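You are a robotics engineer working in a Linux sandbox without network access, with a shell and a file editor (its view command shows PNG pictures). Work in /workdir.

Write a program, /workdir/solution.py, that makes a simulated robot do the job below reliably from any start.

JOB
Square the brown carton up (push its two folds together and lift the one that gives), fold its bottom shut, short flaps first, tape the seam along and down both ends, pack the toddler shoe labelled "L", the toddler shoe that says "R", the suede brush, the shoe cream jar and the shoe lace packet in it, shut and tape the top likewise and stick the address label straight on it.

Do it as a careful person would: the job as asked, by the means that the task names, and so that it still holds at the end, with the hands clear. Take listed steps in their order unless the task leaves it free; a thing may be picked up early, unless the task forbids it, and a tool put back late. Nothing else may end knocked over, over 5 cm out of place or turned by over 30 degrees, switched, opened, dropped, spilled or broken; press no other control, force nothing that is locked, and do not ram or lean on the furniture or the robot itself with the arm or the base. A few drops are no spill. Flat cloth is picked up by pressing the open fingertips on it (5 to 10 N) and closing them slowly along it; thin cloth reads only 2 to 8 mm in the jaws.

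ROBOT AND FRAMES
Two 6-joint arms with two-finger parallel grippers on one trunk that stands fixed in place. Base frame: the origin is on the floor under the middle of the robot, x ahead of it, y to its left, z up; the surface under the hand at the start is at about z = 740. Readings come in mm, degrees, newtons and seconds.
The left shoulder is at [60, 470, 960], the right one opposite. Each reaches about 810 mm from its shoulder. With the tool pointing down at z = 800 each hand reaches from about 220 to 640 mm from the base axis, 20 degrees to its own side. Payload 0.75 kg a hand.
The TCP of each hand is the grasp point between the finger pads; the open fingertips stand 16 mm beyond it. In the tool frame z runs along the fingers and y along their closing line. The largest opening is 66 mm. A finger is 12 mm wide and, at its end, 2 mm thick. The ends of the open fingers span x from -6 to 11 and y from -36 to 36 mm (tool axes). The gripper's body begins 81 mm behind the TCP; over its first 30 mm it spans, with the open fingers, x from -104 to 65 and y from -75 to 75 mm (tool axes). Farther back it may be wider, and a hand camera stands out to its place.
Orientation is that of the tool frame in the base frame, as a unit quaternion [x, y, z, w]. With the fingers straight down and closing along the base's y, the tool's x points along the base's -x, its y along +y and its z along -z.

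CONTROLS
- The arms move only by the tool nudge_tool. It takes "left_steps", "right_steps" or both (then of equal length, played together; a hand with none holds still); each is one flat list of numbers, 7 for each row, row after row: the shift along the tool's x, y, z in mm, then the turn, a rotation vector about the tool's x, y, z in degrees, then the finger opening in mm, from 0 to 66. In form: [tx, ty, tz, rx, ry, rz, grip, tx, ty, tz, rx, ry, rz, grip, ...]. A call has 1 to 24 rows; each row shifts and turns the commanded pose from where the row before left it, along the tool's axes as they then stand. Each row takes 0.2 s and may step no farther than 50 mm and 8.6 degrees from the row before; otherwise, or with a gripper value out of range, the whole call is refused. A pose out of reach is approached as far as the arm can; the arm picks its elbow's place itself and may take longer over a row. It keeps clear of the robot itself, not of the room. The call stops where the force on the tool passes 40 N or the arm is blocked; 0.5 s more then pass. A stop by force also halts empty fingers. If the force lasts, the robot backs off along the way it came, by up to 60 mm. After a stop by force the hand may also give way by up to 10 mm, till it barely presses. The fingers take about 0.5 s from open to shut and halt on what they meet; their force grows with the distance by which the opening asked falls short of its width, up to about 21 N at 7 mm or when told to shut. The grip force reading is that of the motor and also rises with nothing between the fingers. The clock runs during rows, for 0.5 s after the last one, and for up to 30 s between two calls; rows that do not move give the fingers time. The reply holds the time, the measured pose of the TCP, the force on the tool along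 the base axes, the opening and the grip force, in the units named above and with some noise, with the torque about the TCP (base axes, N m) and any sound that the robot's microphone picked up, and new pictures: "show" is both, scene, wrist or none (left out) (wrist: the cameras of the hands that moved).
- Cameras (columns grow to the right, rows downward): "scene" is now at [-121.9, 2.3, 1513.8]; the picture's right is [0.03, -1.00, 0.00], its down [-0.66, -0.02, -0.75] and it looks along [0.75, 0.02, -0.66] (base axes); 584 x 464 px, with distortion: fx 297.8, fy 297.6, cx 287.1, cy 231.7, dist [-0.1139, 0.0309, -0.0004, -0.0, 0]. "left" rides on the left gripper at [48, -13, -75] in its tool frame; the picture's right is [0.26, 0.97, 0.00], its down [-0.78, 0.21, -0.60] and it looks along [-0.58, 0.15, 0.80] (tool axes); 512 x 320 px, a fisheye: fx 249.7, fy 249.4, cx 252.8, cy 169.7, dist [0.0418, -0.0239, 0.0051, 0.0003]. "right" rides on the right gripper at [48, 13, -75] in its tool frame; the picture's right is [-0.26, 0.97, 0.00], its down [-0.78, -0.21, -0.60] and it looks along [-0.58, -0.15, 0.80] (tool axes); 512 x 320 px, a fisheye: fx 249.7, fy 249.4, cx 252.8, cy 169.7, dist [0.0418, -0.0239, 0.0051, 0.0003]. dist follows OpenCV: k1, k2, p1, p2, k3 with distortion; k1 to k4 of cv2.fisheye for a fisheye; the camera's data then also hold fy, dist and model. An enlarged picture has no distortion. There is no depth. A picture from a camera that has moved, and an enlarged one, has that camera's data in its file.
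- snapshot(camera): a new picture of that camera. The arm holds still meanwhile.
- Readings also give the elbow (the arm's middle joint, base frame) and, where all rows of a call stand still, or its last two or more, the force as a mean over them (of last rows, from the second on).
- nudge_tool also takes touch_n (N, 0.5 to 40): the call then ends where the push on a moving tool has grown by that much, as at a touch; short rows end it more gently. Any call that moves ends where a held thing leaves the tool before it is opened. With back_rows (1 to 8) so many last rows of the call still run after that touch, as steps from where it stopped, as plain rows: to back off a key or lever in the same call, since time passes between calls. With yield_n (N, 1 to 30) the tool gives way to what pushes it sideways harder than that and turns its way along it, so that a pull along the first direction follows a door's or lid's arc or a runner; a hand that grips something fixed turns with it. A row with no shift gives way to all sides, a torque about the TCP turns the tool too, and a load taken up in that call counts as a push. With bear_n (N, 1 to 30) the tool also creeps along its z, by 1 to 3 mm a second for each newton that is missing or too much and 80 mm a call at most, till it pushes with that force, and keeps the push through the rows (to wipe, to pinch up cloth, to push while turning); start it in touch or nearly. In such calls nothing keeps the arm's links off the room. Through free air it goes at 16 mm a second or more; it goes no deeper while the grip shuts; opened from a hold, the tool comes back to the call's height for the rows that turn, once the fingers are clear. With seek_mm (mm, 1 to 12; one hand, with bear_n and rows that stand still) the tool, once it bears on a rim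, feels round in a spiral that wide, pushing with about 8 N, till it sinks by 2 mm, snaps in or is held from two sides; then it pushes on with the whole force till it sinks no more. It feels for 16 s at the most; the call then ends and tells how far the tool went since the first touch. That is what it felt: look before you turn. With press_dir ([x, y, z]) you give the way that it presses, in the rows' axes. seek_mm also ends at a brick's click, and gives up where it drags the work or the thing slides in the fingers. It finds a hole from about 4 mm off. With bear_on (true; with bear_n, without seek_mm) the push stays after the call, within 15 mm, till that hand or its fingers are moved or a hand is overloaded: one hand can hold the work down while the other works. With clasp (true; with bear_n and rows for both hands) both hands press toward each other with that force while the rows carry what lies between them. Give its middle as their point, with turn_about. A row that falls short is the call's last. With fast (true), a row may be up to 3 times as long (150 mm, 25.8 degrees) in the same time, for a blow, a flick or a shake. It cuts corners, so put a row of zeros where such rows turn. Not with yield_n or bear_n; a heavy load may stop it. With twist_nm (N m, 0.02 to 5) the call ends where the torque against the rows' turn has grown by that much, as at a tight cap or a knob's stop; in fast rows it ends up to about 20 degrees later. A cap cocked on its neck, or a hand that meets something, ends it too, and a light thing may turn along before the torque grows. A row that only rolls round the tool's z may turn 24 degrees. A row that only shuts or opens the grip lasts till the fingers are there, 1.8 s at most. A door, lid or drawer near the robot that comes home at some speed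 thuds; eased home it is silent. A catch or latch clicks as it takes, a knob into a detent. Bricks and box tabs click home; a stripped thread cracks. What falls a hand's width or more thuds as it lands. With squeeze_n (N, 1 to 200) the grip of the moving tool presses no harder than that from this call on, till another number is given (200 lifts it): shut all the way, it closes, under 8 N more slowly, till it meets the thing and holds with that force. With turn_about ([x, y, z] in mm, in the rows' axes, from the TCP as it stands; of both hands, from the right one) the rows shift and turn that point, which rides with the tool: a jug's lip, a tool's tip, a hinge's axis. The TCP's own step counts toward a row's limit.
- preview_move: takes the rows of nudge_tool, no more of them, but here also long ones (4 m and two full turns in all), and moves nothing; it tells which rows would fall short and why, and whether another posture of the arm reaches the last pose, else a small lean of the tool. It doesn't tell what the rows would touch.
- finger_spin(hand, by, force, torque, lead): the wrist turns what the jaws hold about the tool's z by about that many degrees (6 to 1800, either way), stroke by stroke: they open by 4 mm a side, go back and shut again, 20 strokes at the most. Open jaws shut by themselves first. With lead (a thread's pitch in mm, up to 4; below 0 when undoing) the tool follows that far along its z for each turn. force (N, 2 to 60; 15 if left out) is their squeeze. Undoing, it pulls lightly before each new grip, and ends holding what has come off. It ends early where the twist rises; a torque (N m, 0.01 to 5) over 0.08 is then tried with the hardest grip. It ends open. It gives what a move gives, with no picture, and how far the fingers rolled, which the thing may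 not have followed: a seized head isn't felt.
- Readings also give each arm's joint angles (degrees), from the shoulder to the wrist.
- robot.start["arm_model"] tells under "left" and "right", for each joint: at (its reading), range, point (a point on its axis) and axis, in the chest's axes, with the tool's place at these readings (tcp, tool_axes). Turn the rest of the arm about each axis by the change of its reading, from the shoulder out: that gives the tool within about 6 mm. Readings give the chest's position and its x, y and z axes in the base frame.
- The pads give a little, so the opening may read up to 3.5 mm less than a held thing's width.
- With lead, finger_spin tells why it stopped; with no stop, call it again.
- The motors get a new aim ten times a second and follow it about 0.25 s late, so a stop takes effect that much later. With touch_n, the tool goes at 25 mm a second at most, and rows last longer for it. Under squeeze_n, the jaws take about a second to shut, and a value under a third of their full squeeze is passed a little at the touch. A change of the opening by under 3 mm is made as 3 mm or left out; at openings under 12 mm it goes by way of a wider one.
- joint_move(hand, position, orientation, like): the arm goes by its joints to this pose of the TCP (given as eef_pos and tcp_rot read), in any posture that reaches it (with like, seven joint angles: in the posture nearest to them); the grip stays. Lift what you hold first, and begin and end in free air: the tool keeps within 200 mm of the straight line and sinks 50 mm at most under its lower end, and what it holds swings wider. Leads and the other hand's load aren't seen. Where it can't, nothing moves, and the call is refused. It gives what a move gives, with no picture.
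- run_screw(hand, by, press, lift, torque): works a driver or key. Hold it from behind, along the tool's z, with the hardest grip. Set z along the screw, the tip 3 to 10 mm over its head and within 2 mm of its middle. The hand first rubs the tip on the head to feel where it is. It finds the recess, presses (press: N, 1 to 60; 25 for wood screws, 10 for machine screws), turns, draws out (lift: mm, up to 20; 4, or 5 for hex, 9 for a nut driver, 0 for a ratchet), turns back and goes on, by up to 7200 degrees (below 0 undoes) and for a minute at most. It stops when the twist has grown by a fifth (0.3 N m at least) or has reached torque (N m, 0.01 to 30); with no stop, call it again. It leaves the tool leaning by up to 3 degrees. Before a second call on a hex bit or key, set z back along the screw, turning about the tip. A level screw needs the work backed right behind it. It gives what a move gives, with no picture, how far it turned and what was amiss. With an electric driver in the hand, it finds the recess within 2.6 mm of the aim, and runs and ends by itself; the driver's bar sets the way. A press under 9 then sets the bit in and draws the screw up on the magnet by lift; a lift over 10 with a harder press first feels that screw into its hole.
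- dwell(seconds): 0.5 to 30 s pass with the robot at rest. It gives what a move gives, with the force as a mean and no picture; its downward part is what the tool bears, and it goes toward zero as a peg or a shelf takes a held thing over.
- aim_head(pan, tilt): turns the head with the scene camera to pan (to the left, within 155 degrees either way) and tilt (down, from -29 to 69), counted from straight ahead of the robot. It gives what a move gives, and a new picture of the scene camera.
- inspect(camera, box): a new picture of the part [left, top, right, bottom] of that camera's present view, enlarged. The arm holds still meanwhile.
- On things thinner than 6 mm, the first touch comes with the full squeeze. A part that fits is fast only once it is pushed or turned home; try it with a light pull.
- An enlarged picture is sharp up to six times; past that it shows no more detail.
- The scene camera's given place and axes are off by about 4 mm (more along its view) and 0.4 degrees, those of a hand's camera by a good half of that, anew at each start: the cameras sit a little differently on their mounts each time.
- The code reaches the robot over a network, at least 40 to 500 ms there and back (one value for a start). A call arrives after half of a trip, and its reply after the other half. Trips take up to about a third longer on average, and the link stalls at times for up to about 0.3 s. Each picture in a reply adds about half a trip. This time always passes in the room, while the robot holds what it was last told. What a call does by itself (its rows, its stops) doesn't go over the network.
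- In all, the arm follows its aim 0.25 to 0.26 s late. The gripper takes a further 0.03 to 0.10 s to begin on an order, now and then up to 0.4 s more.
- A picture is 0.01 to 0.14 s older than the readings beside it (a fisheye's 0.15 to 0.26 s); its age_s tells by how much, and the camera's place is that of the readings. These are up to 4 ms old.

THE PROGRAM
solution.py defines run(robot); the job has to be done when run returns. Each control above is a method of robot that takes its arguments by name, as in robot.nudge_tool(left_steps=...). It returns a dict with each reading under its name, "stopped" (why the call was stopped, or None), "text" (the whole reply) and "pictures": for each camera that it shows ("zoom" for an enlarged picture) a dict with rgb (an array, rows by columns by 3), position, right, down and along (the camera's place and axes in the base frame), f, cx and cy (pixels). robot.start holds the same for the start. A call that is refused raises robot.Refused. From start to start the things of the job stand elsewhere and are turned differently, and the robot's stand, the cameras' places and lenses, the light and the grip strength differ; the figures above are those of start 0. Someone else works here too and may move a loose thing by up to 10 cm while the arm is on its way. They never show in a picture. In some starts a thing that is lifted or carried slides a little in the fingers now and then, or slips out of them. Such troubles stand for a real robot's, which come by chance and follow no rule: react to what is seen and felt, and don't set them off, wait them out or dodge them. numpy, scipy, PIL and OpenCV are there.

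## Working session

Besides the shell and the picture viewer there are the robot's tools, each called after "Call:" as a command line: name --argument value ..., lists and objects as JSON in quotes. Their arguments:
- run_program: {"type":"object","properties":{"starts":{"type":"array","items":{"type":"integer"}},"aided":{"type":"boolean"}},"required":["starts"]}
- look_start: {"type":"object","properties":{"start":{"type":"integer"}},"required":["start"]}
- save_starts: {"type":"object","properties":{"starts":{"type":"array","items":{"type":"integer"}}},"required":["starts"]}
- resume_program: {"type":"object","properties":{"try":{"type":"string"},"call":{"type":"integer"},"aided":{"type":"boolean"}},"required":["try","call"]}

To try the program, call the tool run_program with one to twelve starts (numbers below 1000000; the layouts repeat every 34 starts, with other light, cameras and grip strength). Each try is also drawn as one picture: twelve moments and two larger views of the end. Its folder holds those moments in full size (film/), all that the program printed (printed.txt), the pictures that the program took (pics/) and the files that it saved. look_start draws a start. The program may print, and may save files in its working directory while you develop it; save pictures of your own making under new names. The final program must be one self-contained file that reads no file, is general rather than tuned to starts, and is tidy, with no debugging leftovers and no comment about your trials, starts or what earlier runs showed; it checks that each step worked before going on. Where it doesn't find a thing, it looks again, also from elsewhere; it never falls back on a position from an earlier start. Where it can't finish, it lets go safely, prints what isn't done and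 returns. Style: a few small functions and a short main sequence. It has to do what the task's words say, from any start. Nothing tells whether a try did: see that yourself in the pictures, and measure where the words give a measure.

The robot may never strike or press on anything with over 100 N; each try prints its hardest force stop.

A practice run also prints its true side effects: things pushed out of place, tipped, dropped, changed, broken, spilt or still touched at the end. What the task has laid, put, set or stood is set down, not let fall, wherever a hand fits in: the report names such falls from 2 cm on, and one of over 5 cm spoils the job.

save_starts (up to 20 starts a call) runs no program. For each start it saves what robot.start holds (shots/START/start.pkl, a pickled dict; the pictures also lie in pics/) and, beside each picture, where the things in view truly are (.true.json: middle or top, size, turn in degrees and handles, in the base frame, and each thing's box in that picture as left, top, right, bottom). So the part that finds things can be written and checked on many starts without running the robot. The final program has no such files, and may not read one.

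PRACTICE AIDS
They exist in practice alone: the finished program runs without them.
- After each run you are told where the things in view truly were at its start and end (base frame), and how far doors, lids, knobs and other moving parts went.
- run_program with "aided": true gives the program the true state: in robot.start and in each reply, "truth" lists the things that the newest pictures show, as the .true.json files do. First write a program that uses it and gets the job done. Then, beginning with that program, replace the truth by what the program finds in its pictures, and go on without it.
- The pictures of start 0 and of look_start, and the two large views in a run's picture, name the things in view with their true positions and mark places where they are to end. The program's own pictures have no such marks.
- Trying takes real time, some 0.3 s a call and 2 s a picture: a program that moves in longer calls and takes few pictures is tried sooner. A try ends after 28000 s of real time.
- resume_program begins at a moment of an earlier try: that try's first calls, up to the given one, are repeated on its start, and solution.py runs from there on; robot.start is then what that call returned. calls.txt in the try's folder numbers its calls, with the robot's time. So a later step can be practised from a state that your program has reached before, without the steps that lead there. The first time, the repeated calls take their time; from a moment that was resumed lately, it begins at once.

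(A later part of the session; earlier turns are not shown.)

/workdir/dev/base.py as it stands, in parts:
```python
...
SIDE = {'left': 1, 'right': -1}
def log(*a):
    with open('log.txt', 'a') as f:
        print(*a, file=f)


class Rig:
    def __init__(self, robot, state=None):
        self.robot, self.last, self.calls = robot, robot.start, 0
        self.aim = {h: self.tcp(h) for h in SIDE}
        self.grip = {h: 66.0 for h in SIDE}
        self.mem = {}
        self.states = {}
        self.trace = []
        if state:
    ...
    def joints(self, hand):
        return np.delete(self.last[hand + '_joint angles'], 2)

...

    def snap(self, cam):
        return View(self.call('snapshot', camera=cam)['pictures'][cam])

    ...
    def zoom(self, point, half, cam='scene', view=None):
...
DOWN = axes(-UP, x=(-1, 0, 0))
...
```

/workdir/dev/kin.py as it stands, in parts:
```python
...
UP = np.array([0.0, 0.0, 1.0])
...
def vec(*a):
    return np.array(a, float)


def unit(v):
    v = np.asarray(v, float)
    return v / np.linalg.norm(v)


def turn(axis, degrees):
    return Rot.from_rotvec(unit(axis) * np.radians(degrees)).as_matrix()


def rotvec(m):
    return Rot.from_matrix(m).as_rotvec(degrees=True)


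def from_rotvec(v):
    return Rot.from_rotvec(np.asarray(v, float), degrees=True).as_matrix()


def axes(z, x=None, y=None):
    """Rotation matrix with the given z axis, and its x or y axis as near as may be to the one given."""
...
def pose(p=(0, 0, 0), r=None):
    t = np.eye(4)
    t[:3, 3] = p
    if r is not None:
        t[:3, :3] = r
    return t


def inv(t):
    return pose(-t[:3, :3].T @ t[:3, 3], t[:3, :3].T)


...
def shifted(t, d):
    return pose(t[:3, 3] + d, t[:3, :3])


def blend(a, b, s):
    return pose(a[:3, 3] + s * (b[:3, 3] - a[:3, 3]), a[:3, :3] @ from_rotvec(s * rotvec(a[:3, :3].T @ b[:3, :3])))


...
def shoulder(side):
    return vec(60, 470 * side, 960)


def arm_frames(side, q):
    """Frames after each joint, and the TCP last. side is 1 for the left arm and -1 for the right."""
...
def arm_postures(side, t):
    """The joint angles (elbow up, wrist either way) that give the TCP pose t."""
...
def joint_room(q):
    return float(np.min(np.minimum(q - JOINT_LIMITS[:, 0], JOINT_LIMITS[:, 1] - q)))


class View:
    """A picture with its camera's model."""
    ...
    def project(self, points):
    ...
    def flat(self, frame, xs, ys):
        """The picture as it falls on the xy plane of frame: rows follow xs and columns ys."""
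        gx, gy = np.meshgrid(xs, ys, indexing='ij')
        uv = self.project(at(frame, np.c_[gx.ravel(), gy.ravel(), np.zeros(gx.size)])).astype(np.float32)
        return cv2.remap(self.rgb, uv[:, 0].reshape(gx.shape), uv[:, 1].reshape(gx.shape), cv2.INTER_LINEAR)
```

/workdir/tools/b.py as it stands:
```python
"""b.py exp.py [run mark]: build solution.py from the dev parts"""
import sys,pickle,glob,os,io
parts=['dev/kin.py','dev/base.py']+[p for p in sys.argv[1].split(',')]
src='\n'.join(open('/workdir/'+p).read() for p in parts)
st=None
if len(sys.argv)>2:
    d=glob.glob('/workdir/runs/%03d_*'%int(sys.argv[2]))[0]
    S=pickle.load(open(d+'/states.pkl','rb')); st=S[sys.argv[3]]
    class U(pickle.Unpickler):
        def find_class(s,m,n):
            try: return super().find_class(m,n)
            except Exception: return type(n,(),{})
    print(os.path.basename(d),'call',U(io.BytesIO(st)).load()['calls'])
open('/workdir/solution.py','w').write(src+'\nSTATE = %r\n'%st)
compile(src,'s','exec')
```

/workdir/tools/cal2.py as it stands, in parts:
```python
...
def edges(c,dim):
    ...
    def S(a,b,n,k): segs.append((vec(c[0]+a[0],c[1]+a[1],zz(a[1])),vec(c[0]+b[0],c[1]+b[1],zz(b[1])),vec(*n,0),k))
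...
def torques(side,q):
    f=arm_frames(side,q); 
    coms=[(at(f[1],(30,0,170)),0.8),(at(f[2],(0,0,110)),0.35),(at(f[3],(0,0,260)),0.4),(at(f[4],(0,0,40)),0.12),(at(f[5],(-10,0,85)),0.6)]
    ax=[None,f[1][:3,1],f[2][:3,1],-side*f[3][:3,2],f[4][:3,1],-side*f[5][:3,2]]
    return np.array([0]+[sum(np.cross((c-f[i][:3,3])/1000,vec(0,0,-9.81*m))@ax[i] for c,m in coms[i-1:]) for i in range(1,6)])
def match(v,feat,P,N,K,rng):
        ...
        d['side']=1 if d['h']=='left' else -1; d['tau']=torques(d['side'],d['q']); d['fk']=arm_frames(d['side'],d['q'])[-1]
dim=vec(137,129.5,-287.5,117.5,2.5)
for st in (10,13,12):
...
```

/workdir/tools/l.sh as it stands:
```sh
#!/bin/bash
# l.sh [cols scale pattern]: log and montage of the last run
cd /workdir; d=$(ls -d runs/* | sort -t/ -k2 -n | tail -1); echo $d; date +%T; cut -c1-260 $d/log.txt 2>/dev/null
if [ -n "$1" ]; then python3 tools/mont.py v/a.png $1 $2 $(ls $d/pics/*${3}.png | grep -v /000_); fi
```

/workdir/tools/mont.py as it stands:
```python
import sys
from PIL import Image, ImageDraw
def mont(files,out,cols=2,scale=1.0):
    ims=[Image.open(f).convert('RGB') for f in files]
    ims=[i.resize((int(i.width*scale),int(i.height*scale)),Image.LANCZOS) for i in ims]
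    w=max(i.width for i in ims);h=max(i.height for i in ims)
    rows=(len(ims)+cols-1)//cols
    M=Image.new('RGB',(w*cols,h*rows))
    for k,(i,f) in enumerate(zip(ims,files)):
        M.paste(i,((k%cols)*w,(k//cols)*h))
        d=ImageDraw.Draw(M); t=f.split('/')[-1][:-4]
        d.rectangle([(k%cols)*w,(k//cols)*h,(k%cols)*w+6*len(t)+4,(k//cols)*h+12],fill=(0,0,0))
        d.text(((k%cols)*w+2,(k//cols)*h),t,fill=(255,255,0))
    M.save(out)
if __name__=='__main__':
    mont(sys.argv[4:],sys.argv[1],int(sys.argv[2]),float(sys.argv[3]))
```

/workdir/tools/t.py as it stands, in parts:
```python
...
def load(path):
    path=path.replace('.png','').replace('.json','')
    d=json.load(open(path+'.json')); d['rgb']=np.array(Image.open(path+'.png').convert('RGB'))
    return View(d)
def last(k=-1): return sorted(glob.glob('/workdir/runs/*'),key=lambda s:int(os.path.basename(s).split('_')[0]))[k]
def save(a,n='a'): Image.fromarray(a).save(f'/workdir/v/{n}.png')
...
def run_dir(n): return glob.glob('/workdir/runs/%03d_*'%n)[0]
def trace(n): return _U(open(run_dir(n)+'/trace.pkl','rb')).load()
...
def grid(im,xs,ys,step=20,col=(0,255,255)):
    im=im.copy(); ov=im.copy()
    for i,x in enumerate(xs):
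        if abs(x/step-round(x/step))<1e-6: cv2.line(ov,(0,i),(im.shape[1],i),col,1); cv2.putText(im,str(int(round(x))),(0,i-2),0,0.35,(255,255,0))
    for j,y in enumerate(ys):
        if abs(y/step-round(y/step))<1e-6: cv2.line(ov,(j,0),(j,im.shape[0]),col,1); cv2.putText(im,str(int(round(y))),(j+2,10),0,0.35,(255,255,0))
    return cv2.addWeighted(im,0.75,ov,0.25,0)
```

```bash
cd /workdir; python3 - <<'EOF'
s=open('tools/cal2.py').read()
head=s[:s.index('dim=vec(137')]
open('tools/cal3.py','w').write(head+'''
dim=vec(136.9,129.5,-287.1,117.5,2.8)
variants={'q+tooltrans':dict(ct=20,cr=.25,fl=1e-3,bt=1e-3,br=1e-3),'q+tool6':dict(ct=20,cr=5,fl=1e-3,bt=1e-3,br=1e-3),'q+basetrans':dict(ct=1.5,cr=.25,fl=1e-3,bt=20,br=1e-3),'all':dict(ct=20,cr=5,fl=1,bt=20,br=3)}
for st in (10,13,12):
  for h in ('right','left'):
    G=[d for d in D if d['st']==st and d['h']==h]
    def campose(d,x):
        q=d['q']+x[:6]+np.r_[0,x[12:17]]*d['tau']; S=pose(shoulder(d['side']))
        return S@pose(x[17:20],from_rotvec(x[20:23]))@inv(S)@arm_frames(d['side'],q)[-1]@pose(x[6:9],from_rotvec(x[9:12]))@inv(d['fk'])@d['T0']
    P,N,K=edges(C[st],dim)
    def r0(x):
        o=[]
        for d in G:
            T=campose(d,x)@inv(d['T0'])@d['M']; e=inv(d['T']@pose((0,0,200)))@T@pose((0,0,200)); o+=[e[:3,3]/3,rotvec(e[:3,:3])]
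        return np.r_[np.concatenate(o),x/sig]
    def r1(z):
        x=z*sig;o=[]
        for d in G:
            d['v'].pose=campose(d,x); t,n,ok=d['m']; o.append(((d['v'].project(P)-t)*n).sum(1)[ok])
        return np.r_[np.concatenate(o),z*0.5]
    mk=lambda V:np.r_[[3]*6,[V['ct']]*3,[V['cr']]*3,[V['fl']]*5,[V['bt']]*3,[V['br']]*3]
    sig=mk(variants['all']); x=least_squares(r0,np.zeros(23),loss='cauchy').x
    for rng in (8,4,3):
        for d in G: d['v'].pose=campose(d,x); d['m']=match(d['v'],d['feat'],P,N,K,rng)
        x=least_squares(r1,x/sig,loss='soft_l1',f_scale=0.4).x*sig
    for name,V in variants.items():
        sig=mk(V); r=least_squares(r1,np.clip(x/sig,-2,2),loss='soft_l1',f_scale=0.4); y=r.x*sig; e=r.fun[:-23]
        print(st,h[0],name,'%.2f %.2f'%(np.median(abs(e)),np.percentile(abs(e),90)),'dq',y[:6].round(1),'tool',y[6:12].round(1),*(['flex',y[12:17]] if V['fl']>.1 else []),*(['base',y[17:].round(1)] if V['bt']>.1 else []))
''')
EOF
time python3 tools/cal3.py
```

```text
10 r q+tooltrans 0.44 1.14 dq [-1.7  0.4 -0.7  2.7  3.3 -1.7] tool [-2.4 -0.9  5.2 -0.2  0.2 -0. ]
10 r q+tool6 0.44 1.14 dq [-1.7  0.4 -0.7  2.7  3.3 -0.4] tool [-2.5 -0.8  5.2 -0.2  0.2 -1.3]
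10 r q+basetrans 0.18 0.50 dq [-0.6  0.2 -0.3  2.8  3.3 -0.9] tool [-1.3 -0.2  2.5 -0.3 -0.  -0. ] base [11.3 -4.   1.   0.  -0.   0. ]
10 r all 0.17 0.47 dq [-0.4  0.3  0.   2.8  3.3 -0.3] tool [-1.6  0.3  2.7 -0.1  0.  -0.7] flex [ 0.01 -0.07  0.23  0.13  1.02] base [10.8 -4.   0.3  0.2 -0.1 -0.3]
10 l q+tooltrans 0.11 0.28 dq [-0.5 -0.1 -0.1  1.5  0.3  1. ] tool [ 0.8  0.3 -2.4 -0.1 -0.1 -0. ]
10 l q+tool6 0.11 0.28 dq [-0.5 -0.1 -0.1  1.5  0.3  0.3] tool [ 0.8  0.3 -2.4 -0.1 -0.1 -0.8]
10 l q+basetrans 0.10 0.26 dq [-0.5 -0.1 -0.1  1.5  0.2  1.1] tool [ 0.4  0.2 -1.6 -0.1 -0.  -0. ] base [-0.2  0.9  0.5 -0.   0.  -0. ]
10 l all 0.09 0.25 dq [-0.3 -0.4  0.1  1.5  0.2  0.3] tool [ 0.5  0.2 -1.4 -0.1 -0.  -0.7] flex [ 0.01 -0.01  0.02 -0.04  0.09] base [0.  0.3 0.9 0.1 0.2 0.3]
13 r q+tooltrans 0.21 0.53 dq [-0.1  0.1  0.1 -0.6  0.9  1.1] tool [ 0.6  1.2  1.1  0.2 -0.1  0. ]
13 r q+tool6 0.21 0.53 dq [-0.1  0.1  0.1 -0.6  0.9  0.3] tool [ 0.6  1.2  1.1  0.2 -0.1  0.8]
13 r q+basetrans 0.14 0.40 dq [ 0.3 -0.2  0.4 -0.6  0.9  1.4] tool [ 1.3  1.  -0.7  0.1 -0.2  0. ] base [ 5.3  0.  -0.6 -0.   0.   0. ]
13 r all 0.13 0.37 dq [ 0.1 -0.6  0.5 -0.6  0.9  0.3] tool [ 1.2  0.8 -0.3  0.  -0.2  1. ] flex [ 0.   -0.01 -0.06  0.11 -1.06] base [ 5.6  0.4  0.6 -0.2  0.3  0.1]
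13 l q+tooltrans 0.35 0.89 dq [ 0.   0.5 -0.1 -1.5  1.7 -1.8] tool [-0.1 -0.9  5.3 -0.6 -0.1  0. ]
13 l q+tool6 0.35 0.89 dq [ 0.   0.5 -0.1 -1.5  1.7 -0.5] tool [-0.1 -0.9  5.3 -0.6 -0.1  1.3]
13 l q+basetrans 0.15 0.36 dq [ 0.4  0.1  0.4 -1.6  1.6 -1.6] tool [ 2.   0.4  1.3 -0.3 -0.2  0. ] base [ 7.  -2.3  1.5  0.  -0.  -0. ]
13 l all 0.11 0.31 dq [ 0.3  0.3  0.4 -1.5  1.6 -0.4] tool [ 1.8  0.9  1.4 -0.1 -0.2  1. ] flex [-0.01 -0.   -0.01 -0.03 -0.11] base [ 7.2 -1.2  1.5  0.2 -0.3 -0.3]
12 r q+tooltrans 0.16 0.37 dq [ 1.   0.   0.1 -2.3 -1.   1.2] tool [ 1.8 -1.5 -1.3 -0.2 -0.1  0. ]
12 r q+tool6 0.16 0.37 dq [ 1.   0.   0.1 -2.3 -1.   0.3] tool [ 1.8 -1.5 -1.3 -0.2 -0.1  0.9]
12 r q+basetrans 0.11 0.31 dq [ 0.8  0.3 -0.1 -2.3 -1.   1. ] tool [ 1.5 -1.5 -0.9 -0.1 -0.   0. ] base [-3.3  1.   0.6 -0.  -0.   0. ]
12 r all 0.10 0.29 dq [ 0.4  0.2 -0.1 -2.3 -1.   0.3] tool [ 1.5 -1.6 -1.3 -0.2 -0.   0.8] flex [ 0.    0.   -0.03 -0.09 -0.12] base [-2.9  1.  -0.3 -0.1 -0.2  0.4]
12 l q+tooltrans 0.22 0.62 dq [-1.2  0.2 -0.7  2.1  3.  -1.9] tool [-1.2  0.7 -0.1 -0.3 -0.   0. ]
12 l q+tool6 0.22 0.62 dq [-1.2  0.2 -0.7  2.1  3.  -0.5] tool [-1.2  0.6 -0.1 -0.3 -0.   1.4]
12 l q+basetrans 0.16 0.44 dq [-0.5  0.2 -0.5  2.2  3.  -1.4] tool [-0.3  0.4 -1.3 -0.2 -0.1  0. ] base [ 7.3  3.6 -0.2 -0.   0.  -0. ]
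12 l all 0.13 0.36 dq [-0.3 -0.4 -0.1  2.2  3.1 -0.4] tool [ 0.1  0.4 -1.6 -0.2 -0.2  1.1] flex [ 0.01 -0.11 -0.22 -0.1  -0.35] base [8.  2.6 0.2 0.2 0.6 0.3]
real	0m43.719s
user	1m15.354s
sys	0m0.183s
```

```bash
cd /workdir; cat > tools/cal4.py <<'EOF'
exec(open('/workdir/tools/cal2.py').read().split('D=pickle')[0])
D=pickle.load(open('/workdir/v/cal1.pkl','rb'))
import matplotlib
EOF
python3 -c "import matplotlib" ; python3 - <<'EOF'
exec(open('/workdir/tools/cal2.py').read().split('D=pickle')[0])
D=pickle.load(open('/workdir/v/cal1.pkl','rb'))
def jac(side,q):
    f=arm_frames(side,q);p=f[-1][:3,3]
    ax=[-side*UP,f[1][:3,1],f[2][:3,1],-side*f[3][:3,2],f[4][:3,1],-side*f[5][:3,2]]
    return np.array([np.r_[np.cross(a,p-f[i][:3,3])/1000,a] for i,a in enumerate(ax)]).T
X=[];Y=[];G=[];K=[]
for d in D:
    side=1 if d['h']=='left' else -1
    qa=arm_postures(side,d['aim'])[0]; qm=arm_postures(side,d['Mm'])[0]
    X.append(jac(side,d['q']).T@np.r_[d['F'],d['Tq']]);Y.append(qa-qm);G.append(torques(side,d['q']));K.append((d['st'],d['h']))
X,Y,G=map(np.array,(X,Y,G))
for key in sorted(set(K)):
    m=np.array([k==key for k in K]);print(key)
    for j in range(6):
        A=np.c_[X[m,j],G[m,j],np.ones(m.sum())];c=np.linalg.lstsq(A,Y[m,j],rcond=None)[0]
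        if key[0]==10: print('  ',j,c,'res %.2f'%(A@c-Y[m,j]).std(),'dq range',Y[m,j].min().round(2),Y[m,j].max().round(2),'tau',X[m,j].min().round(2),X[m,j].max().round(2))
        elif j in (1,2,4): print('  ',j,c,'res %.2f'%(A@c-Y[m,j]).std())
for j in range(6):
    A=np.c_[X[:,j],G[:,j]];c=np.linalg.lstsq(A,Y[:,j],rcond=None)[0]; print(j,c,(A@c-Y[:,j]).std())
for d,y in list(zip(D,Y))[:12]: print(y,d['Mm'][:3,3]-d['aim'][:3,3],d['M'][:3,3]-d['Mm'][:3,3])
# reference pose for base shift
for side,dq,b in [(-1,[-0.6,0.2,-0.3,2.8,3.3,-0.9],[11.3,-4,1]),(1,[0.4,0.1,0.4,-1.6,1.6,-1.6],[7,-2.3,1.5]),(1,[-0.5,0.2,-0.5,2.2,3.,-1.4],[7.3,3.6,-0.2]),(-1,[.8,.3,-.1,-2.3,-1,1],[-3.3,1,.6]),(-1,[.3,-.2,.4,-.6,.9,1.4],[5.3,0,-.6])]:
    for q in ([0,0,105,0,75,0],[20,0,105,0,75,0]):
        q=np.array(q,float);print(arm_frames(side,q)[-1][:3,3]-arm_frames(side,q+dq)[-1][:3,3],end=' ')
    print(b)
EOF
```

```text
(10, 'left')
   0 [-0.02  0.   -0.05] res 0.16 dq range -0.27 0.34 tau -2.17 3.06
   1 [ 0.43 -0.03 -0.63] res 0.96 dq range -2.48 0.84 tau -1.76 1.86
   2 [-0.16  0.11 -0.18] res 0.38 dq range -0.84 1.47 tau -4.0 3.94
   3 [ 0.3  -0.34  0.3 ] res 0.19 dq range -0.08 0.8 tau -0.66 0.41
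   4 [ 0.09 -0.34 -0.23] res 0.26 dq range -1.11 0.46 tau -3.5 3.57
   5 [-0.99  4.82 -0.23] res 0.30 dq range -0.89 0.35 tau -0.09 0.05
(10, 'right')
   0 [-0.07  0.    0.12] res 0.22 dq range -0.17 0.73 tau -1.37 2.16
   1 [ 0.21  0.26 -1.92] res 0.92 dq range -2.02 1.06 tau -1.1 1.66
   2 [-0.19 -0.22  0.69] res 0.21 dq range -0.96 0.8 tau -2.7 3.68
   3 [-0.15  0.78 -0.27] res 0.23 dq range -0.9 0.06 tau -0.75 0.69
   4 [ 0.17  0.99 -0.27] res 0.30 dq range -0.99 0.63 tau -2.18 2.72
   5 [-1.28  7.42  0.22] res 0.31 dq range -0.27 1.24 tau -0.06 0.05
(12, 'left')
   1 [-0.05  0.09 -1.23] res 0.89
   2 [-0.11 -0.41  1.44] res 0.44
   4 [ 0.   -0.77 -0.18] res 0.31
(12, 'right')
   1 [-0.14  0.21 -1.39] res 0.69
   2 [-0.1  -0.25  0.99] res 0.69
   4 [ 0.08 -0.65 -0.25] res 0.35
(13, 'left')
   1 [-0.34 -0.17  0.29] res 1.01
   2 [-0.15 -0.33  1.17] res 0.39
   4 [ 0.07 -0.07 -0.13] res 0.27
(13, 'right')
   1 [-0.33  0.47 -2.85] res 0.78
   2 [-0.15 -0.77  2.47] res 0.45
   4 [ 0.05  0.39 -0.2 ] res 0.39
0 [-0.03  0.  ] 0.26770941512397534
1 [ 0.06 -0.06] 1.0264121224109024
2 [-0.15  0.01] 0.4827657348006976
3 [0.12 0.42] 0.5951914269352494
4 [ 0.07 -0.6 ] 0.346106055883743
5 [-0.1   5.02] 0.5377195334560532
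[-0.13  0.38 -0.67 -0.4  -0.1   0.2 ] [-3.37  1.68  0.84] [-0.21  0.68  0.27]
[ 0.21 -1.2   0.12 -0.76 -0.41  0.56] [ 0.3   0.92 -5.24] [-0.21  0.6   0.42]
[ 0.03  0.45 -0.33  0.06  0.22 -0.27] [ 0.27 -0.78  2.28] [ 0.49 -0.82  0.26]
[-0.17 -1.05  0.43  0.03 -0.25  0.05] [-0.14  2.12 -4.82] [ 0.39 -0.37 -0.02]
[-0.14 -0.65  0.03  0.02  0.01 -0.09] [ 0.28  1.29 -3.55] [ 0.39 -0.14 -0.28]
[ 0.13  0.9  -0.66 -0.17  0.04  0.53] [-2.76 -2.33  2.22] [0.24 0.41 0.08]
[-0.03  0.03 -0.27 -0.29 -0.17  0.25] [-1.28  0.67  0.15] [-0.02  0.77  0.67]
[ 0.46 -0.83  0.26 -0.89 -0.66  0.83] [ 0.62  0.11 -3.38] [0.23 0.57 0.08]
[-0.    0.36 -0.42 -0.31 -0.1   0.25] [-1.87  0.26  2.01] [-0.01  0.83  0.02]
[ 0.01 -2.02  0.57 -0.54 -0.62 -0.17] [  2.1    1.55 -10.  ] [-0.28  0.68  0.48]
[ 0.07  0.67 -0.64 -0.07  0.21  0.22] [-0.43 -1.68  2.49] [ 0.07 -0.37 -0.02]
[-0.11 -1.94  0.8  -0.16 -0.71  0.09] [ -1.18   1.62 -11.74] [0.15 0.79 0.16]
[ 9.84 -6.01 -0.83] [11.3  -2.28 -0.83] [11.3, -4, 1]
[ 7.44 -3.04  2.42] [ 5.95 -5.41  2.42] [7, -2.3, 1.5]
[ 7.88  4.53 -1.67] [ 8.96  1.56 -1.67] [7.3, 3.6, -0.2]
[-4.2   2.77  1.16] [-4.9   1.17  1.16] [-3.3, 1, 0.6]
[5.15 0.23 0.76] [4.76 1.97 0.76] [5.3, 0, -0.6]Traceback (most recent call last):
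  File "<string>", line 1, in <module>
    import matplotlib
ModuleNotFoundError: No module named 'matplotlib'
```

```bash
cd /workdir; cat > tools/cal4.py <<'EOF'
exec(open('/workdir/tools/cal2.py').read().split('D=pickle')[0])
D=pickle.load(open('/workdir/v/cal1.pkl','rb'))
rows=[]
for i,d in enumerate(D):
    if i%22==0: continue
    side=1 if d['h']=='left' else -1
    path=np.array([arm_postures(side,blend(D[i-1]['aim'],d['aim'],s))[0] for s in np.linspace(0,1,30)])
    qm=arm_postures(side,d['M'])[0]
    # play operator: travel since last reversal
    tr=np.zeros(6)
    for dq in np.diff(path,axis=0): tr=np.clip(tr+dq,-2.5,2.5)
    rows.append((d['st'],side,path[-1]-qm,tr,torques(side,d['q'])))
for j in range(6):
    print('joint',j)
    for sg in (1,-1):
        s=''
        for st in (10,13,12):
            for side in (-1,1):
                y=np.array([r[2][j] for r in rows if r[0]==st and r[1]==side and r[3][j]*sg>2.4]); s+=' %5.2f(%.2f)'%(y.mean(),y.std())
        y=np.array([(r[2][j],r[4][j]) for r in rows if r[3][j]*sg>2.4]);A=np.c_[y[:,1],np.ones(len(y))];c=np.linalg.lstsq(A,y[:,0],rcond=None)[0]
        print(' ',sg,s,'| slope,const',c,'res %.2f'%(A@c-y[:,0]).std())
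EOF
python3 tools/cal4.py
```

```text
joint 0
  1   0.20(0.11) -0.02(0.08)  0.23(0.18) -0.07(0.14)  0.31(0.34) -0.03(0.16) | slope,const [0.   0.11] res 0.25
  -1   0.01(0.16) -0.22(0.11)  0.01(0.16) -0.30(0.14) -0.12(0.24) -0.34(0.12) | slope,const [ 0.   -0.15] res 0.21
joint 1
  1   0.56(0.33)  0.36(0.35)  0.83(0.28)  0.17(0.35)  0.38(0.50)  0.34(0.25) | slope,const [-0.16  1.58] res 0.39
  -1  -1.35(0.40) -1.70(0.54) -1.01(0.39) -1.45(0.66) -0.98(0.42) -1.40(0.30) | slope,const [-0.29  0.22] res 0.32
joint 2
  1   0.38(0.18)  0.74(0.37)  0.22(0.44)  0.36(0.41)  0.37(0.20)  0.50(0.32) | slope,const [-0.06  0.63] res 0.37
  -1  -0.60(0.19) -0.20(0.48) -0.69(0.49) -0.33(0.38) -0.18(0.90) -0.35(0.44) | slope,const [-0.05 -0.24] res 0.57
joint 3
  1  -0.38(0.25)  0.45(0.14) -0.47(0.29)  0.90(0.25) -0.24(0.32)  0.75(0.23) | slope,const [1.16 0.42] res 0.57
  -1  -0.45(0.40)  0.34(0.26) -0.59(0.39)  0.77(0.31) -0.54(0.55)  0.50(0.21) | slope,const [1.49 0.03] res 0.57
joint 4
  1   0.17(0.26) -0.12(0.25)  0.14(0.22)  0.05(0.30)  0.11(0.28)  0.03(0.38) | slope,const [-0.7   0.07] res 0.29
  -1  -0.47(0.24) -0.56(0.25) -0.46(0.44) -0.27(0.24) -0.48(0.36) -0.28(0.23) | slope,const [ 0.01 -0.42] res 0.31
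joint 5
  1   0.41(0.32) -0.05(0.19)  0.34(0.21) -0.31(0.34)  0.51(0.74) -0.29(0.25) | slope,const [3.62 0.05] res 0.53
  -1   0.17(0.30) -0.45(0.24) -0.20(0.44) -0.68(0.27) -0.08(0.46) -0.43(0.35) | slope,const [ 4.6  -0.32] res 0.43
```

```bash
cd /workdir
python3 - <<'EOF'
s=open('/workdir/dev/base.py').read()
a=s.index('class Rig:'); b=s.index('    def snap(self')
new='''HOME = vec(10, 0, 105, 0, 75, 0)


class Arm:
    def __init__(self, hand, reply):
        self.hand, self.side = hand, SIDE[hand]
        self.zero, self.shift = np.zeros(6), np.zeros(3)
        self.grip = 66.0
        self.read(reply)
        self.sent = self.raw
        self.q = self.joints.copy()
        self.aim = self.raw
        self.drag = np.zeros(6)
        self.trim = np.zeros(6)

    def read(self, r):
        self.raw = pose(r[self.hand + '_eef_pos'], Rot.from_quat(r[self.hand + '_tcp_rot']).as_matrix())
        self.joints = np.delete(r[self.hand + '_joint angles'], 2)
        self.force, self.width = np.array(r[self.hand + '_contact_force']), r[self.hand + '_gripper_width']

    def true(self, q):
        return shifted(arm_frames(self.side, q + self.zero)[-1], self.shift)

    @property
    def tcp(self):
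        return self.true(self.joints) @ inv(arm_frames(self.side, self.joints)[-1]) @ self.raw

    def solve(self, t, near=None):
        near = self.q if near is None else near
        qs = [q - self.zero for q in arm_postures(self.side, shifted(t, -self.shift))]
        qs = [near + (q - near + 180) % 360 - 180 for q in qs]
        return min(qs, key=lambda q: np.abs(q - near).sum()) if qs else None

    def lead(self, t):
        q = self.solve(t)
        if q is None or joint_room(q) < 0:
            raise RuntimeError(f'{self.hand} out of reach {t[:3,3]} {q}')
        self.drag = np.clip(self.drag + (q - self.q) / 0.4, -1, 1)
        self.q, self.aim = q, t
        f = arm_frames(self.side, q)
        load = sum(m * np.hypot(*(f[i][:2, 3] - f[0][:2, 3])) for i, m in ((2, 0.0085), (4, 0.0060), (6, 0.0045)))
        band = vec(0.13, 0.55 + 0.06 * load, 0.35, 0.05, 0.2, 0.15)
        bias = vec(0, 0.9 - 0.225 * load, 0, 0, -0.17, 0)
        return arm_frames(self.side, q + bias + band * self.drag + self.trim)[-1]


class Rig:
    def __init__(self, robot, state=None):
        self.robot, self.last, self.calls = robot, robot.start, 0
        self.arm = {h: Arm(h, robot.start) for h in SIDE}
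        self.mem = {}
        self.states = {}
        self.trace = []
        self.reply = robot.start
        if state:
            self.mem, self.calls = state['mem'], state['calls']
            for h in SIDE:
                self.arm[h].__dict__.update(state['arm'][h])
        self.L, self.R = self.arm['left'], self.arm['right']

    def mark(self, name):
        if 'left_eef_pos' not in self.reply:
            self.call('dwell', seconds=0.5)
        self.states[name] = pickle.dumps(dict(arm={h: a.__dict__ for h, a in self.arm.items()}, mem=self.mem, calls=self.calls))
        pickle.dump(self.states, open('states.pkl', 'wb'))
        log('== mark', name, 'call', self.calls, 't', self.last['time_s'])

    def call(self, name, **kw):
        r = getattr(self.robot, name)(**kw)
        self.calls += 1
        if 'left_eef_pos' in r:
            self.last = r
            for a in self.arm.values():
                a.read(r)
        self.reply = r
        self.trace.append(dict(n=self.calls, name=name, arm={h: dict(a.__dict__, tcp=a.tcp) for h, a in self.arm.items()}, r={k: v for k, v in r.items() if k != 'pictures'}))
        return r

    def dump(self):
        pickle.dump(self.trace, open('trace.pkl', 'wb'))

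    def say(self, hand, tag=''):
        a, r = self.arm[hand], self.last
        t = a.tcp
        extra = [l for l in r['text'].split('\\n') if not l.startswith(('left', 'right', 'chest', 'head', 'time_s'))]
        log(f'#{self.calls} {tag} {hand[0]}', np.round(t[:3, 3]).astype(int), 'off', t[:3, 3] - a.aim[:3, 3], rotvec(t[:3, :3] @ a.aim[:3, :3].T), 'F', np.round(a.force).astype(int),
            'w', a.width, 'q', np.round(a.joints).astype(int), *extra)

    def truth(self, word):
        return [t for t in self.reply.get('truth') or self.last.get('truth', []) if word in t['name']]

    def tell(self, *words):
        def one(t):
            n = t['name'].replace('brown carton', 'c')
            if 'now' in t:
                return ''.join(w[0] for w in n.split()[1:]).replace('bb', 'kb', 1 if 'back' in n else 0) + f"={t['now']:.0f}"
            return f"{n} {[int(x) for x in t.get('centre', t.get('top'))]} y{t['yaw']:.0f} t{t.get('tilt')}"
        log('   ', ' '.join(sorted(one(t) for w in words for t in self.truth(w))))

    def move(self, speed=150.0, spin=40.0, grip=None, rest=0, **kw):
        """Lead the hands through lists of poses."""
        paths = {h: kw.pop(h) for h in SIDE if h in kw}
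        paths = {h: [p] if isinstance(p, np.ndarray) else list(p) for h, p in paths.items()}
        for h in paths:
            if grip is not None:
                self.arm[h].grip = grip.get(h, self.arm[h].grip) if isinstance(grip, dict) else grip
        steps, prev = [], {h: self.arm[h].aim for h in paths}
        for k in range(max(map(len, paths.values()))):
            goal = {h: p[min(k, len(p) - 1)] for h, p in paths.items()}
            n = max(max(np.linalg.norm(goal[h][:3, 3] - prev[h][:3, 3]) / min(speed * 0.2, 35), np.linalg.norm(rotvec(prev[h][:3, :3].T @ goal[h][:3, :3])) / min(spin * 0.2, 6.5)) for h in paths)
            n = max(int(np.ceil(n - 1e-6)), 1)
            steps += [{h: blend(prev[h], goal[h], (i + 1) / n) for h in paths} for i in range(n)]
            prev = goal
        steps += [prev] * rest
        for k in range(0, len(steps), 24):
            rows = {}
            for h in paths:
                a = self.arm[h]
                rows[h + '_steps'] = []
                for s in steps[k:k + 24]:
                    c = a.lead(s[h])
                    d, a.sent = inv(a.sent) @ c, c
                    rows[h + '_steps'] += [round(float(x), 4) for x in (*d[:3, 3], *rotvec(d[:3, :3]), a.grip)]
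            r = self.call('nudge_tool', **rows, **kw)
            if r['stopped']:
                for h in paths:
                    self.say(h, 'STOP ' + r['stopped'])
                    a = self.arm[h]
                    a.sent, a.aim, a.q = a.raw, a.tcp, a.joints.copy()
                return r['stopped']

    def settle(self, *hands, tries=2, tol=1.5):
        for _ in range(tries):
            off = [h for h in hands if np.linalg.norm(self.arm[h].tcp[:3, 3] - self.arm[h].aim[:3, 3]) > tol]
            if not off:
                return
            for h in off:
                a = self.arm[h]
                a.trim = a.trim + 0.9 * (a.q - a.solve(a.tcp))
            self.move(**{h: self.arm[h].aim for h in off}, rest=1)

    def swing(self, hand, t, near=None):
        a = self.arm[hand]
        if near is not None:
            a.q = a.solve(t, np.asarray(near, float))
        a.trim = np.zeros(6)
        a.sent = a.lead(t)
        self.call('joint_move', hand=hand, position=a.sent[:3, 3].tolist(), orientation=Rot.from_matrix(a.sent[:3, :3]).as_quat().tolist(), like=[float(x) for x in np.insert(a.q, 2, 0)])

    def jaws(self, hand, width, rest=1, **kw):
        self.move(**{hand: self.arm[hand].aim}, grip=width, rest=rest, **kw)

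'''
open('/workdir/dev/base.py','w').write(s[:a]+new+s[b:])
EOF
cat > dev/c12.py <<'EOF'
def begin(g):
    g.R.zero, g.R.shift = vec(.8,.3,-.1,-2.3,-1,1), vec(-3.3,1,.6)
    g.L.zero, g.L.shift = vec(-.5,.2,-.5,2.2,3,-1.4), vec(7.3,3.6,-.2)
    g.swing('right',pose((350,-250,980),DOWN)); g.swing('left',pose((350,350,980),DOWN))
    g.head(0,52)
def tool(tip,z,y=None,x=None):
    r=axes(z,x=x,y=y)
    return pose(np.asarray(tip,float)-16*r[:,2],r)
def lean(az,el):
    """direction pointing to azimuth az, el degrees below the level"""
    a,e=np.radians([az,el]); return vec(np.cos(a)*np.cos(e),np.sin(a)*np.cos(e),-np.sin(e))
EOF
cat > dev/e4.py <<'EOF'
def main(g):
    begin(g)
    S=View(dict(g.mem['scene'],rgb=np.zeros((464,584,3),np.uint8))).pose[:3,3]
    P=vec(330,-60,1050); d=unit(P-S); z=unit(vec(0,1,0)-d*d[1])
    for y,w in ((np.cross(z,d),66),(np.cross(z,d),0),(d,0)):
        for sg in (1,-1):
            T=pose(P,axes(z,y=sg*y))
            if abs(rotvec(T[:3,:3].T@g.R.aim[:3,:3])[2])<100 and joint_room(g.R.solve(T))>3: break
        g.move(right=T,grip=w,rest=2); g.say('right'); g.settle('right'); g.say('right')
        g.zoom(P-z*70,115)
    g.move(right=pose((350,-250,950),DOWN)); g.say('right')
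    g.move(right=pose((340,-240,790),DOWN)); g.say('right')
    for z in (770,762,758,754,750,745,740,735,745,760,780):
        g.move(right=pose((340,-240,z),DOWN),speed=30,rest=2); g.say('right',z)
    g.move(right=pose((350,-250,900),DOWN)); g.say('right')
    g.mark('ready')
EOF
python3 tools/b.py dev/c12.py,dev/e4.py
```

```text
(no output)
```

Call:
run_program --starts '[12]' --aided true

```text
start 12: the program ran to its end; ended at 50 s after 29 calls; force stops 1, the hardest at 40 N; side effects: none; picture: runs/008_start12/film.png
truly, at the start (base frame, mm): brown carton middle [441.0, 100.0, 742.0], turned -90.0 degrees; toddler shoe middle [371.0, 385.0, 762.0], turned 0.0 degrees; brown carton inside top [396.0, 100.0, 828.0], turned -90.0 degrees; toddler shoe middle [669.0, 396.0, 762.0], turned -71.0 degrees; suede brush middle [504.0, 267.0, 754.0], turned -34.0 degrees; shoe cream jar middle [558.0, 453.0, 759.0], turned -73.0 degrees; shoe lace packet middle [606.0, 263.0, 751.0], turned -88.0 degrees; address label middle [511.0, -450.0, 815.0], turned -90.0 degrees; brown carton back bottom flap middle [347.0, -70.0, 752.0], turned to 0.0 degrees (shut 90.0, open 0.0); brown carton back wall middle [441.0, -70.0, 752.0], turned to 178.0 degrees (shut 90.0, open 0.0); brown carton front bottom flap middle [347.0, 100.0, 742.0], turned to 0.0 degrees (shut 90.0, open 0.0); brown carton back top flap middle [535.0, -70.0, 752.0], turned to 0.0 degrees (shut 90.0, open 0.0); brown carton left bottom flap middle [351.0, 135.0, 749.0], turned to 0.0 degrees (shut 90.0, open 0.0); brown carton left wall middle [441.0, 135.0, 749.0], turned to 2.0 degrees (shut 90.0, open 0.0); red tape gun middle [455.0, -298.0, 769.0], turned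 5.0 degrees; brown carton front top flap middle [535.0, 100.0, 742.0], turned to 0.0 degrees (shut 90.0, open 0.0)
truly, at the end (base frame, mm): brown carton middle [441.0, 100.0, 742.0], turned -90.0 degrees; toddler shoe middle [371.0, 385.0, 762.0], turned 0.0 degrees; brown carton inside top [396.0, 100.0, 828.0], turned -90.0 degrees; toddler shoe middle [669.0, 396.0, 762.0], turned -71.0 degrees; suede brush middle [504.0, 267.0, 754.0], turned -34.0 degrees; shoe cream jar middle [558.0, 453.0, 759.0], turned -73.0 degrees; shoe lace packet middle [606.0, 263.0, 751.0], turned -88.0 degrees; address label middle [511.0, -450.0, 815.0], turned -90.0 degrees; red tape gun middle [455.0, -298.0, 769.0], turned 5.0 degrees; brown carton right bottom flap middle [351.0, -105.0, 745.0], turned to -0.0 degrees (shut 90.0, open 0.0); brown carton right wall middle [441.0, -105.0, 745.0], turned to 2.0 degrees (shut 90.0, open 0.0); brown carton back bottom flap middle [347.0, -70.0, 752.0], turned to 0.0 degrees (shut 90.0, open 0.0); brown carton back wall middle [441.0, -70.0, 752.0], turned to 178.0 degrees (shut 90.0, open 0.0); brown carton back top flap middle [535.0, -70.0, 752.0], turned to 0.0 degrees (shut 90.0, open 0.0); label feeder middle [537.0, -450.0, 777.0], turned -90.0 degrees; brown carton left bottom flap middle [351.0, 135.0, 749.0], turned to 0.0 degrees (shut 90.0, open 0.0)
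truly, parts that move: brown carton back bottom flap turns from 90 (shut) to 0 (open) degrees: 0 at the start, 0 to 0 on the way, 0 at the end; brown carton back wall turns from 90 (shut) to 0 (open) degrees: 178 at the start, 178 to 178 on the way, 178 at the end; brown carton front bottom flap turns from 90 (shut) to 0 (open) degrees: 0 at the start, 0 to 0 on the way, 0 at the end; brown carton back top flap turns from 90 (shut) to 0 (open) degrees: 0 at the start, 0 to 0 on the way, 0 at the end; brown carton left bottom flap turns from 90 (shut) to 0 (open) degrees: 0 at the start, 0 to 0 on the way, 0 at the end; brown carton left wall turns from 90 (shut) to 0 (open) degrees: 2 at the start, 2 to 2 on the way, 2 at the end; brown carton front top flap turns from 90 (shut) to 0 (open) degrees: 0 at the start, 0 to 0 on the way, 0 at the end; brown carton left top flap turns from 90 (shut) to 0 (open) degrees: 0 at the start, 0 to 0 on the way, 0 at the end
```

```bash
cd /workdir; tools/l.sh; python3 - <<'EOF'
import sys; sys.path.insert(0,'/workdir/tools')
from t import *
tr=trace(8); fs=sorted(glob.glob(run_dir(8)+'/pics/*zoom.png')); out=[]
for e,f,k in zip([e for e in tr if e['name']=='inspect'],fs,(0,0,1)):
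    T=e['arm']['right']['tcp']; F=T@pose(r=np.c_[[0,1,0],[0,0,1],[1,0,0]] if k==0 else np.c_[[1,0,0],[0,0,1],[0,-1,0]])
    xs=np.arange(-120,120,.5);ys=np.arange(-200,40,.5)
    out.append(grid(load(f).flat(F,xs,ys),xs,ys))
save(np.hstack(out))
EOF
```

```text
runs/008_start12
20:57:55
#4  r [ 330  -60 1040] off [  0.2   0.3 -10.1] [-1.4  0.5 -0.2] F [0 0 3] w 66.0 q [ 38   8 121 119  56  -3]
#6  r [ 330  -60 1043] off [-0.3 -0.2 -7.1] [-0.3  1.1  0.2] F [-2 -1 -3] w 66.0 q [ 38   8 121 119  57  -2]
#8  r [ 331  -61 1044] off [ 1.3 -0.8 -5.7] [-0.4  1.   0.1] F [-4 -1 -2] w 0.0 q [ 38   8 121 119  57  -2]
#10  r [ 330  -60 1049] off [ 0.1  0.5 -0.6] [ 0.1  0.1 -0.2] F [ 2  1 -5] w 0.0 q [ 38   8 121 120  56  -3]
#12  r [ 330  -60 1052] off [-0.2  0.4  1.9] [ 0.2 -0.4 -0.1] F [ 2  1 -1] w 0.0 q [ 38   7 121 120  56  87]
#14  r [ 329  -60 1052] off [-0.7  0.3  1.6] [0.1 0.3 0. ] F [ 4  2 -1] w 0.0 q [ 38   7 121 119  56  88]
#16  r [ 352 -251  961] off [ 2.2 -0.6 11.3] [ 1.  -0.9 -1. ] F [7 4 0] w 0.0 q [ 36   3 105   3  71  36]
#17  r [ 347 -239  804] off [ 7.5  0.7 14.1] [ 1.1 -1.3 -0.4] F [2 2 4] w 0.0 q [ 38  20 117   2  43  38]
#18 770 r [ 347 -236  781] off [ 6.5  3.5 11.1] [ 1.1 -1.4 -0.8] F [2 0 3] w 0.0 q [ 38  23 117   2  39  39]
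#19 762 r [ 346 -236  773] off [ 5.9  4.5 10.7] [ 1.1 -1.5 -0.8] F [2 1 3] w 0.0 q [ 38  24 117   2  37  39]
#20 758 r [ 346 -236  769] off [ 5.7  4.3 11.1] [ 1.  -1.4 -0.8] F [1 0 3] w 0.0 q [ 38  25 117   2  37  39]
#21 754 r [ 346 -236  765] off [ 5.6  4.4 11.1] [ 1.2 -1.5 -0.8] F [2 2 3] w 0.0 q [ 38  26 117   2  36  39]
#22 750 r [ 345 -236  760] off [ 5.   4.  10.3] [ 1.  -1.5 -0.6] F [0 0 3] w 0.0 q [ 38  26 117   2  36  39]
#23 745 r [ 345 -236  756] off [ 4.7  3.6 10.9] [ 1.  -1.3 -0.6] F [-2  0  7] w 0.0 q [ 38  27 117   2  35  38]
#24 740 r [ 345 -236  756] off [ 4.9  3.6 15.8] [ 1.  -1.3 -0.5] F [-11  -7  22] w 0.0 q [ 38  27 117   2  35  38]
#25 STOP stopped in row 3 (right hand): the force on the tool passed its limit at 40 N (the readings are from after the stop); the commanded pose is now the measured one r [ 345 -234  756] off [ 5.1  5.6 21. ] [ 1.1 -1.6 -0.3] F [0 0 0] w 0.0 q [ 38  27 117   
#25 735 r [ 345 -234  756] off [0. 0. 0.] [0. 0. 0.] F [0 0 0] w 0.0 q [ 38  27 117   2  35  39] stops so far: 1, the hardest at 40 N stopped in row 3 (right hand): the force on the tool passed its limit at 40 N (the readings are from after the stop); the comm
#26 745 r [ 348 -237  756] off [ 7.6  2.8 10.9] [ 1.3 -1.4 -0.5] F [1 1 1] w 0.0 q [ 38  27 117   2  35  38] stops so far: 1, the hardest at 40 N
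#27 760 r [ 349 -236  774] off [ 9.   3.5 14.3] [ 1.5 -1.8 -0.8] F [ 2  1 -5] w 0.0 q [ 38  24 117   2  37  38] stops so far: 1, the hardest at 40 N
#28 780 r [ 348 -237  795] off [ 7.7  3.4 15.3] [ 1.4 -2.  -0.8] F [ 3  2 -5] w 0.0 q [ 38  21 117   2  40  38] stops so far: 1, the hardest at 40 N
#29  r [ 356 -248  916] off [ 6.4  2.3 15.8] [ 1.5 -2.1 -0.9] F [-1  0 -5] w 0.0 q [ 36   7 110   2  62  36] stops so far: 1, the hardest at 40 N
== mark ready call 29 t 49.4
== mark end call 29 t 49.4
```

View /workdir/v/a.png

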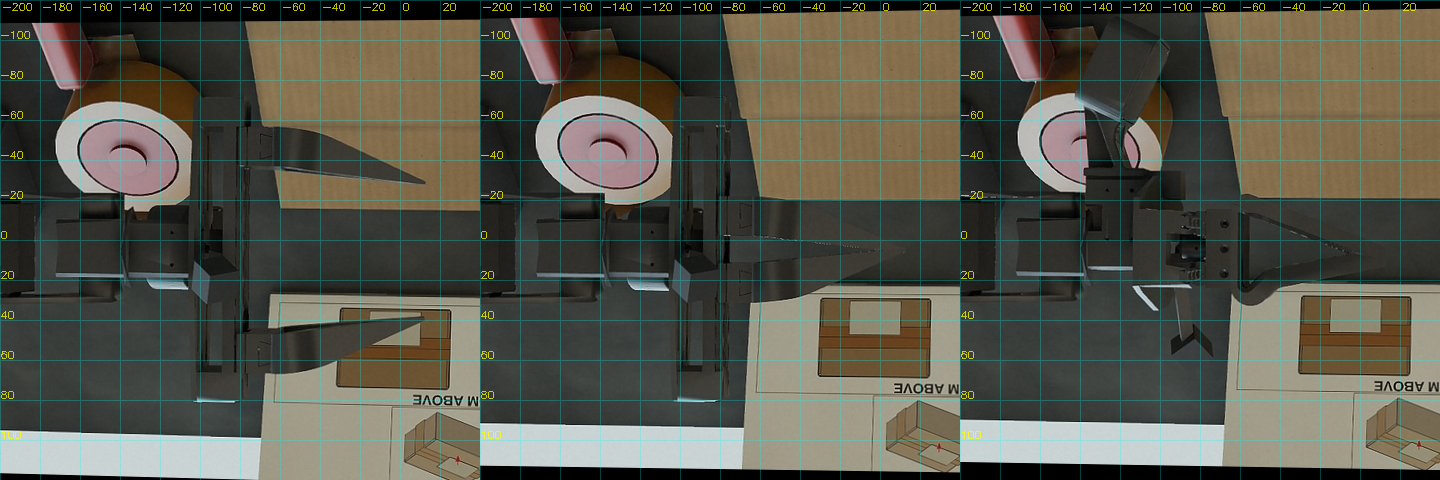

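```bash
cd /workdir; python3 - <<'EOF'
s=open('/workdir/dev/base.py').read()
s=s.replace("        self.q, self.aim = q, t\n","        self.trim = self.trim * np.exp(-np.abs(q - self.q).max() / 15)\n        self.q, self.aim = q, t\n")
s=s.replace("'head', 'time_s'))]","'head', 'time_s', 'stops so far', 'stopped in'))]").replace("'STOP ' + r['stopped']","'STOP ' + r['stopped'][:90]")
open('/workdir/dev/base.py','w').write(s)
EOF
cat > dev/e5.py <<'EOF'
def gunrel(g,tag=''):
    t=g.truth('tape gun')
    log('  gun',tag,[(x['centre'],x['yaw'],x['tilt'],x['size'],x['foot_top_z']) for x in t], 'grip',g.last['right_gripper_force'],'M',g.last['right_wrist_torque'])
def main(g):
    begin(g)
    G=pose((455,-298,740),turn(UP,5))
    T=G@pose((-40,-15,16+18),DOWN)
    g.move(right=shifted(T,UP*70),grip=40); g.move(right=T,speed=80,rest=1); g.settle('right'); g.say('right')
    g.snap('right')
    g.mark('pre')
    g.jaws('right',0,rest=3); g.say('right'); gunrel(g)
    for dz in (10,30,80,150):
        g.move(right=shifted(T,UP*dz),speed=50,rest=2); g.say('right'); gunrel(g)
    g.snap('right'); g.zoom(g.R.tcp[:3,3]+vec(40,0,0),200)
    g.call('dwell',seconds=5); g.say('right'); gunrel(g)
    g.mark('up')
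EOF
python3 tools/b.py dev/c12.py,dev/e5.py
```

```text
(no output)
```

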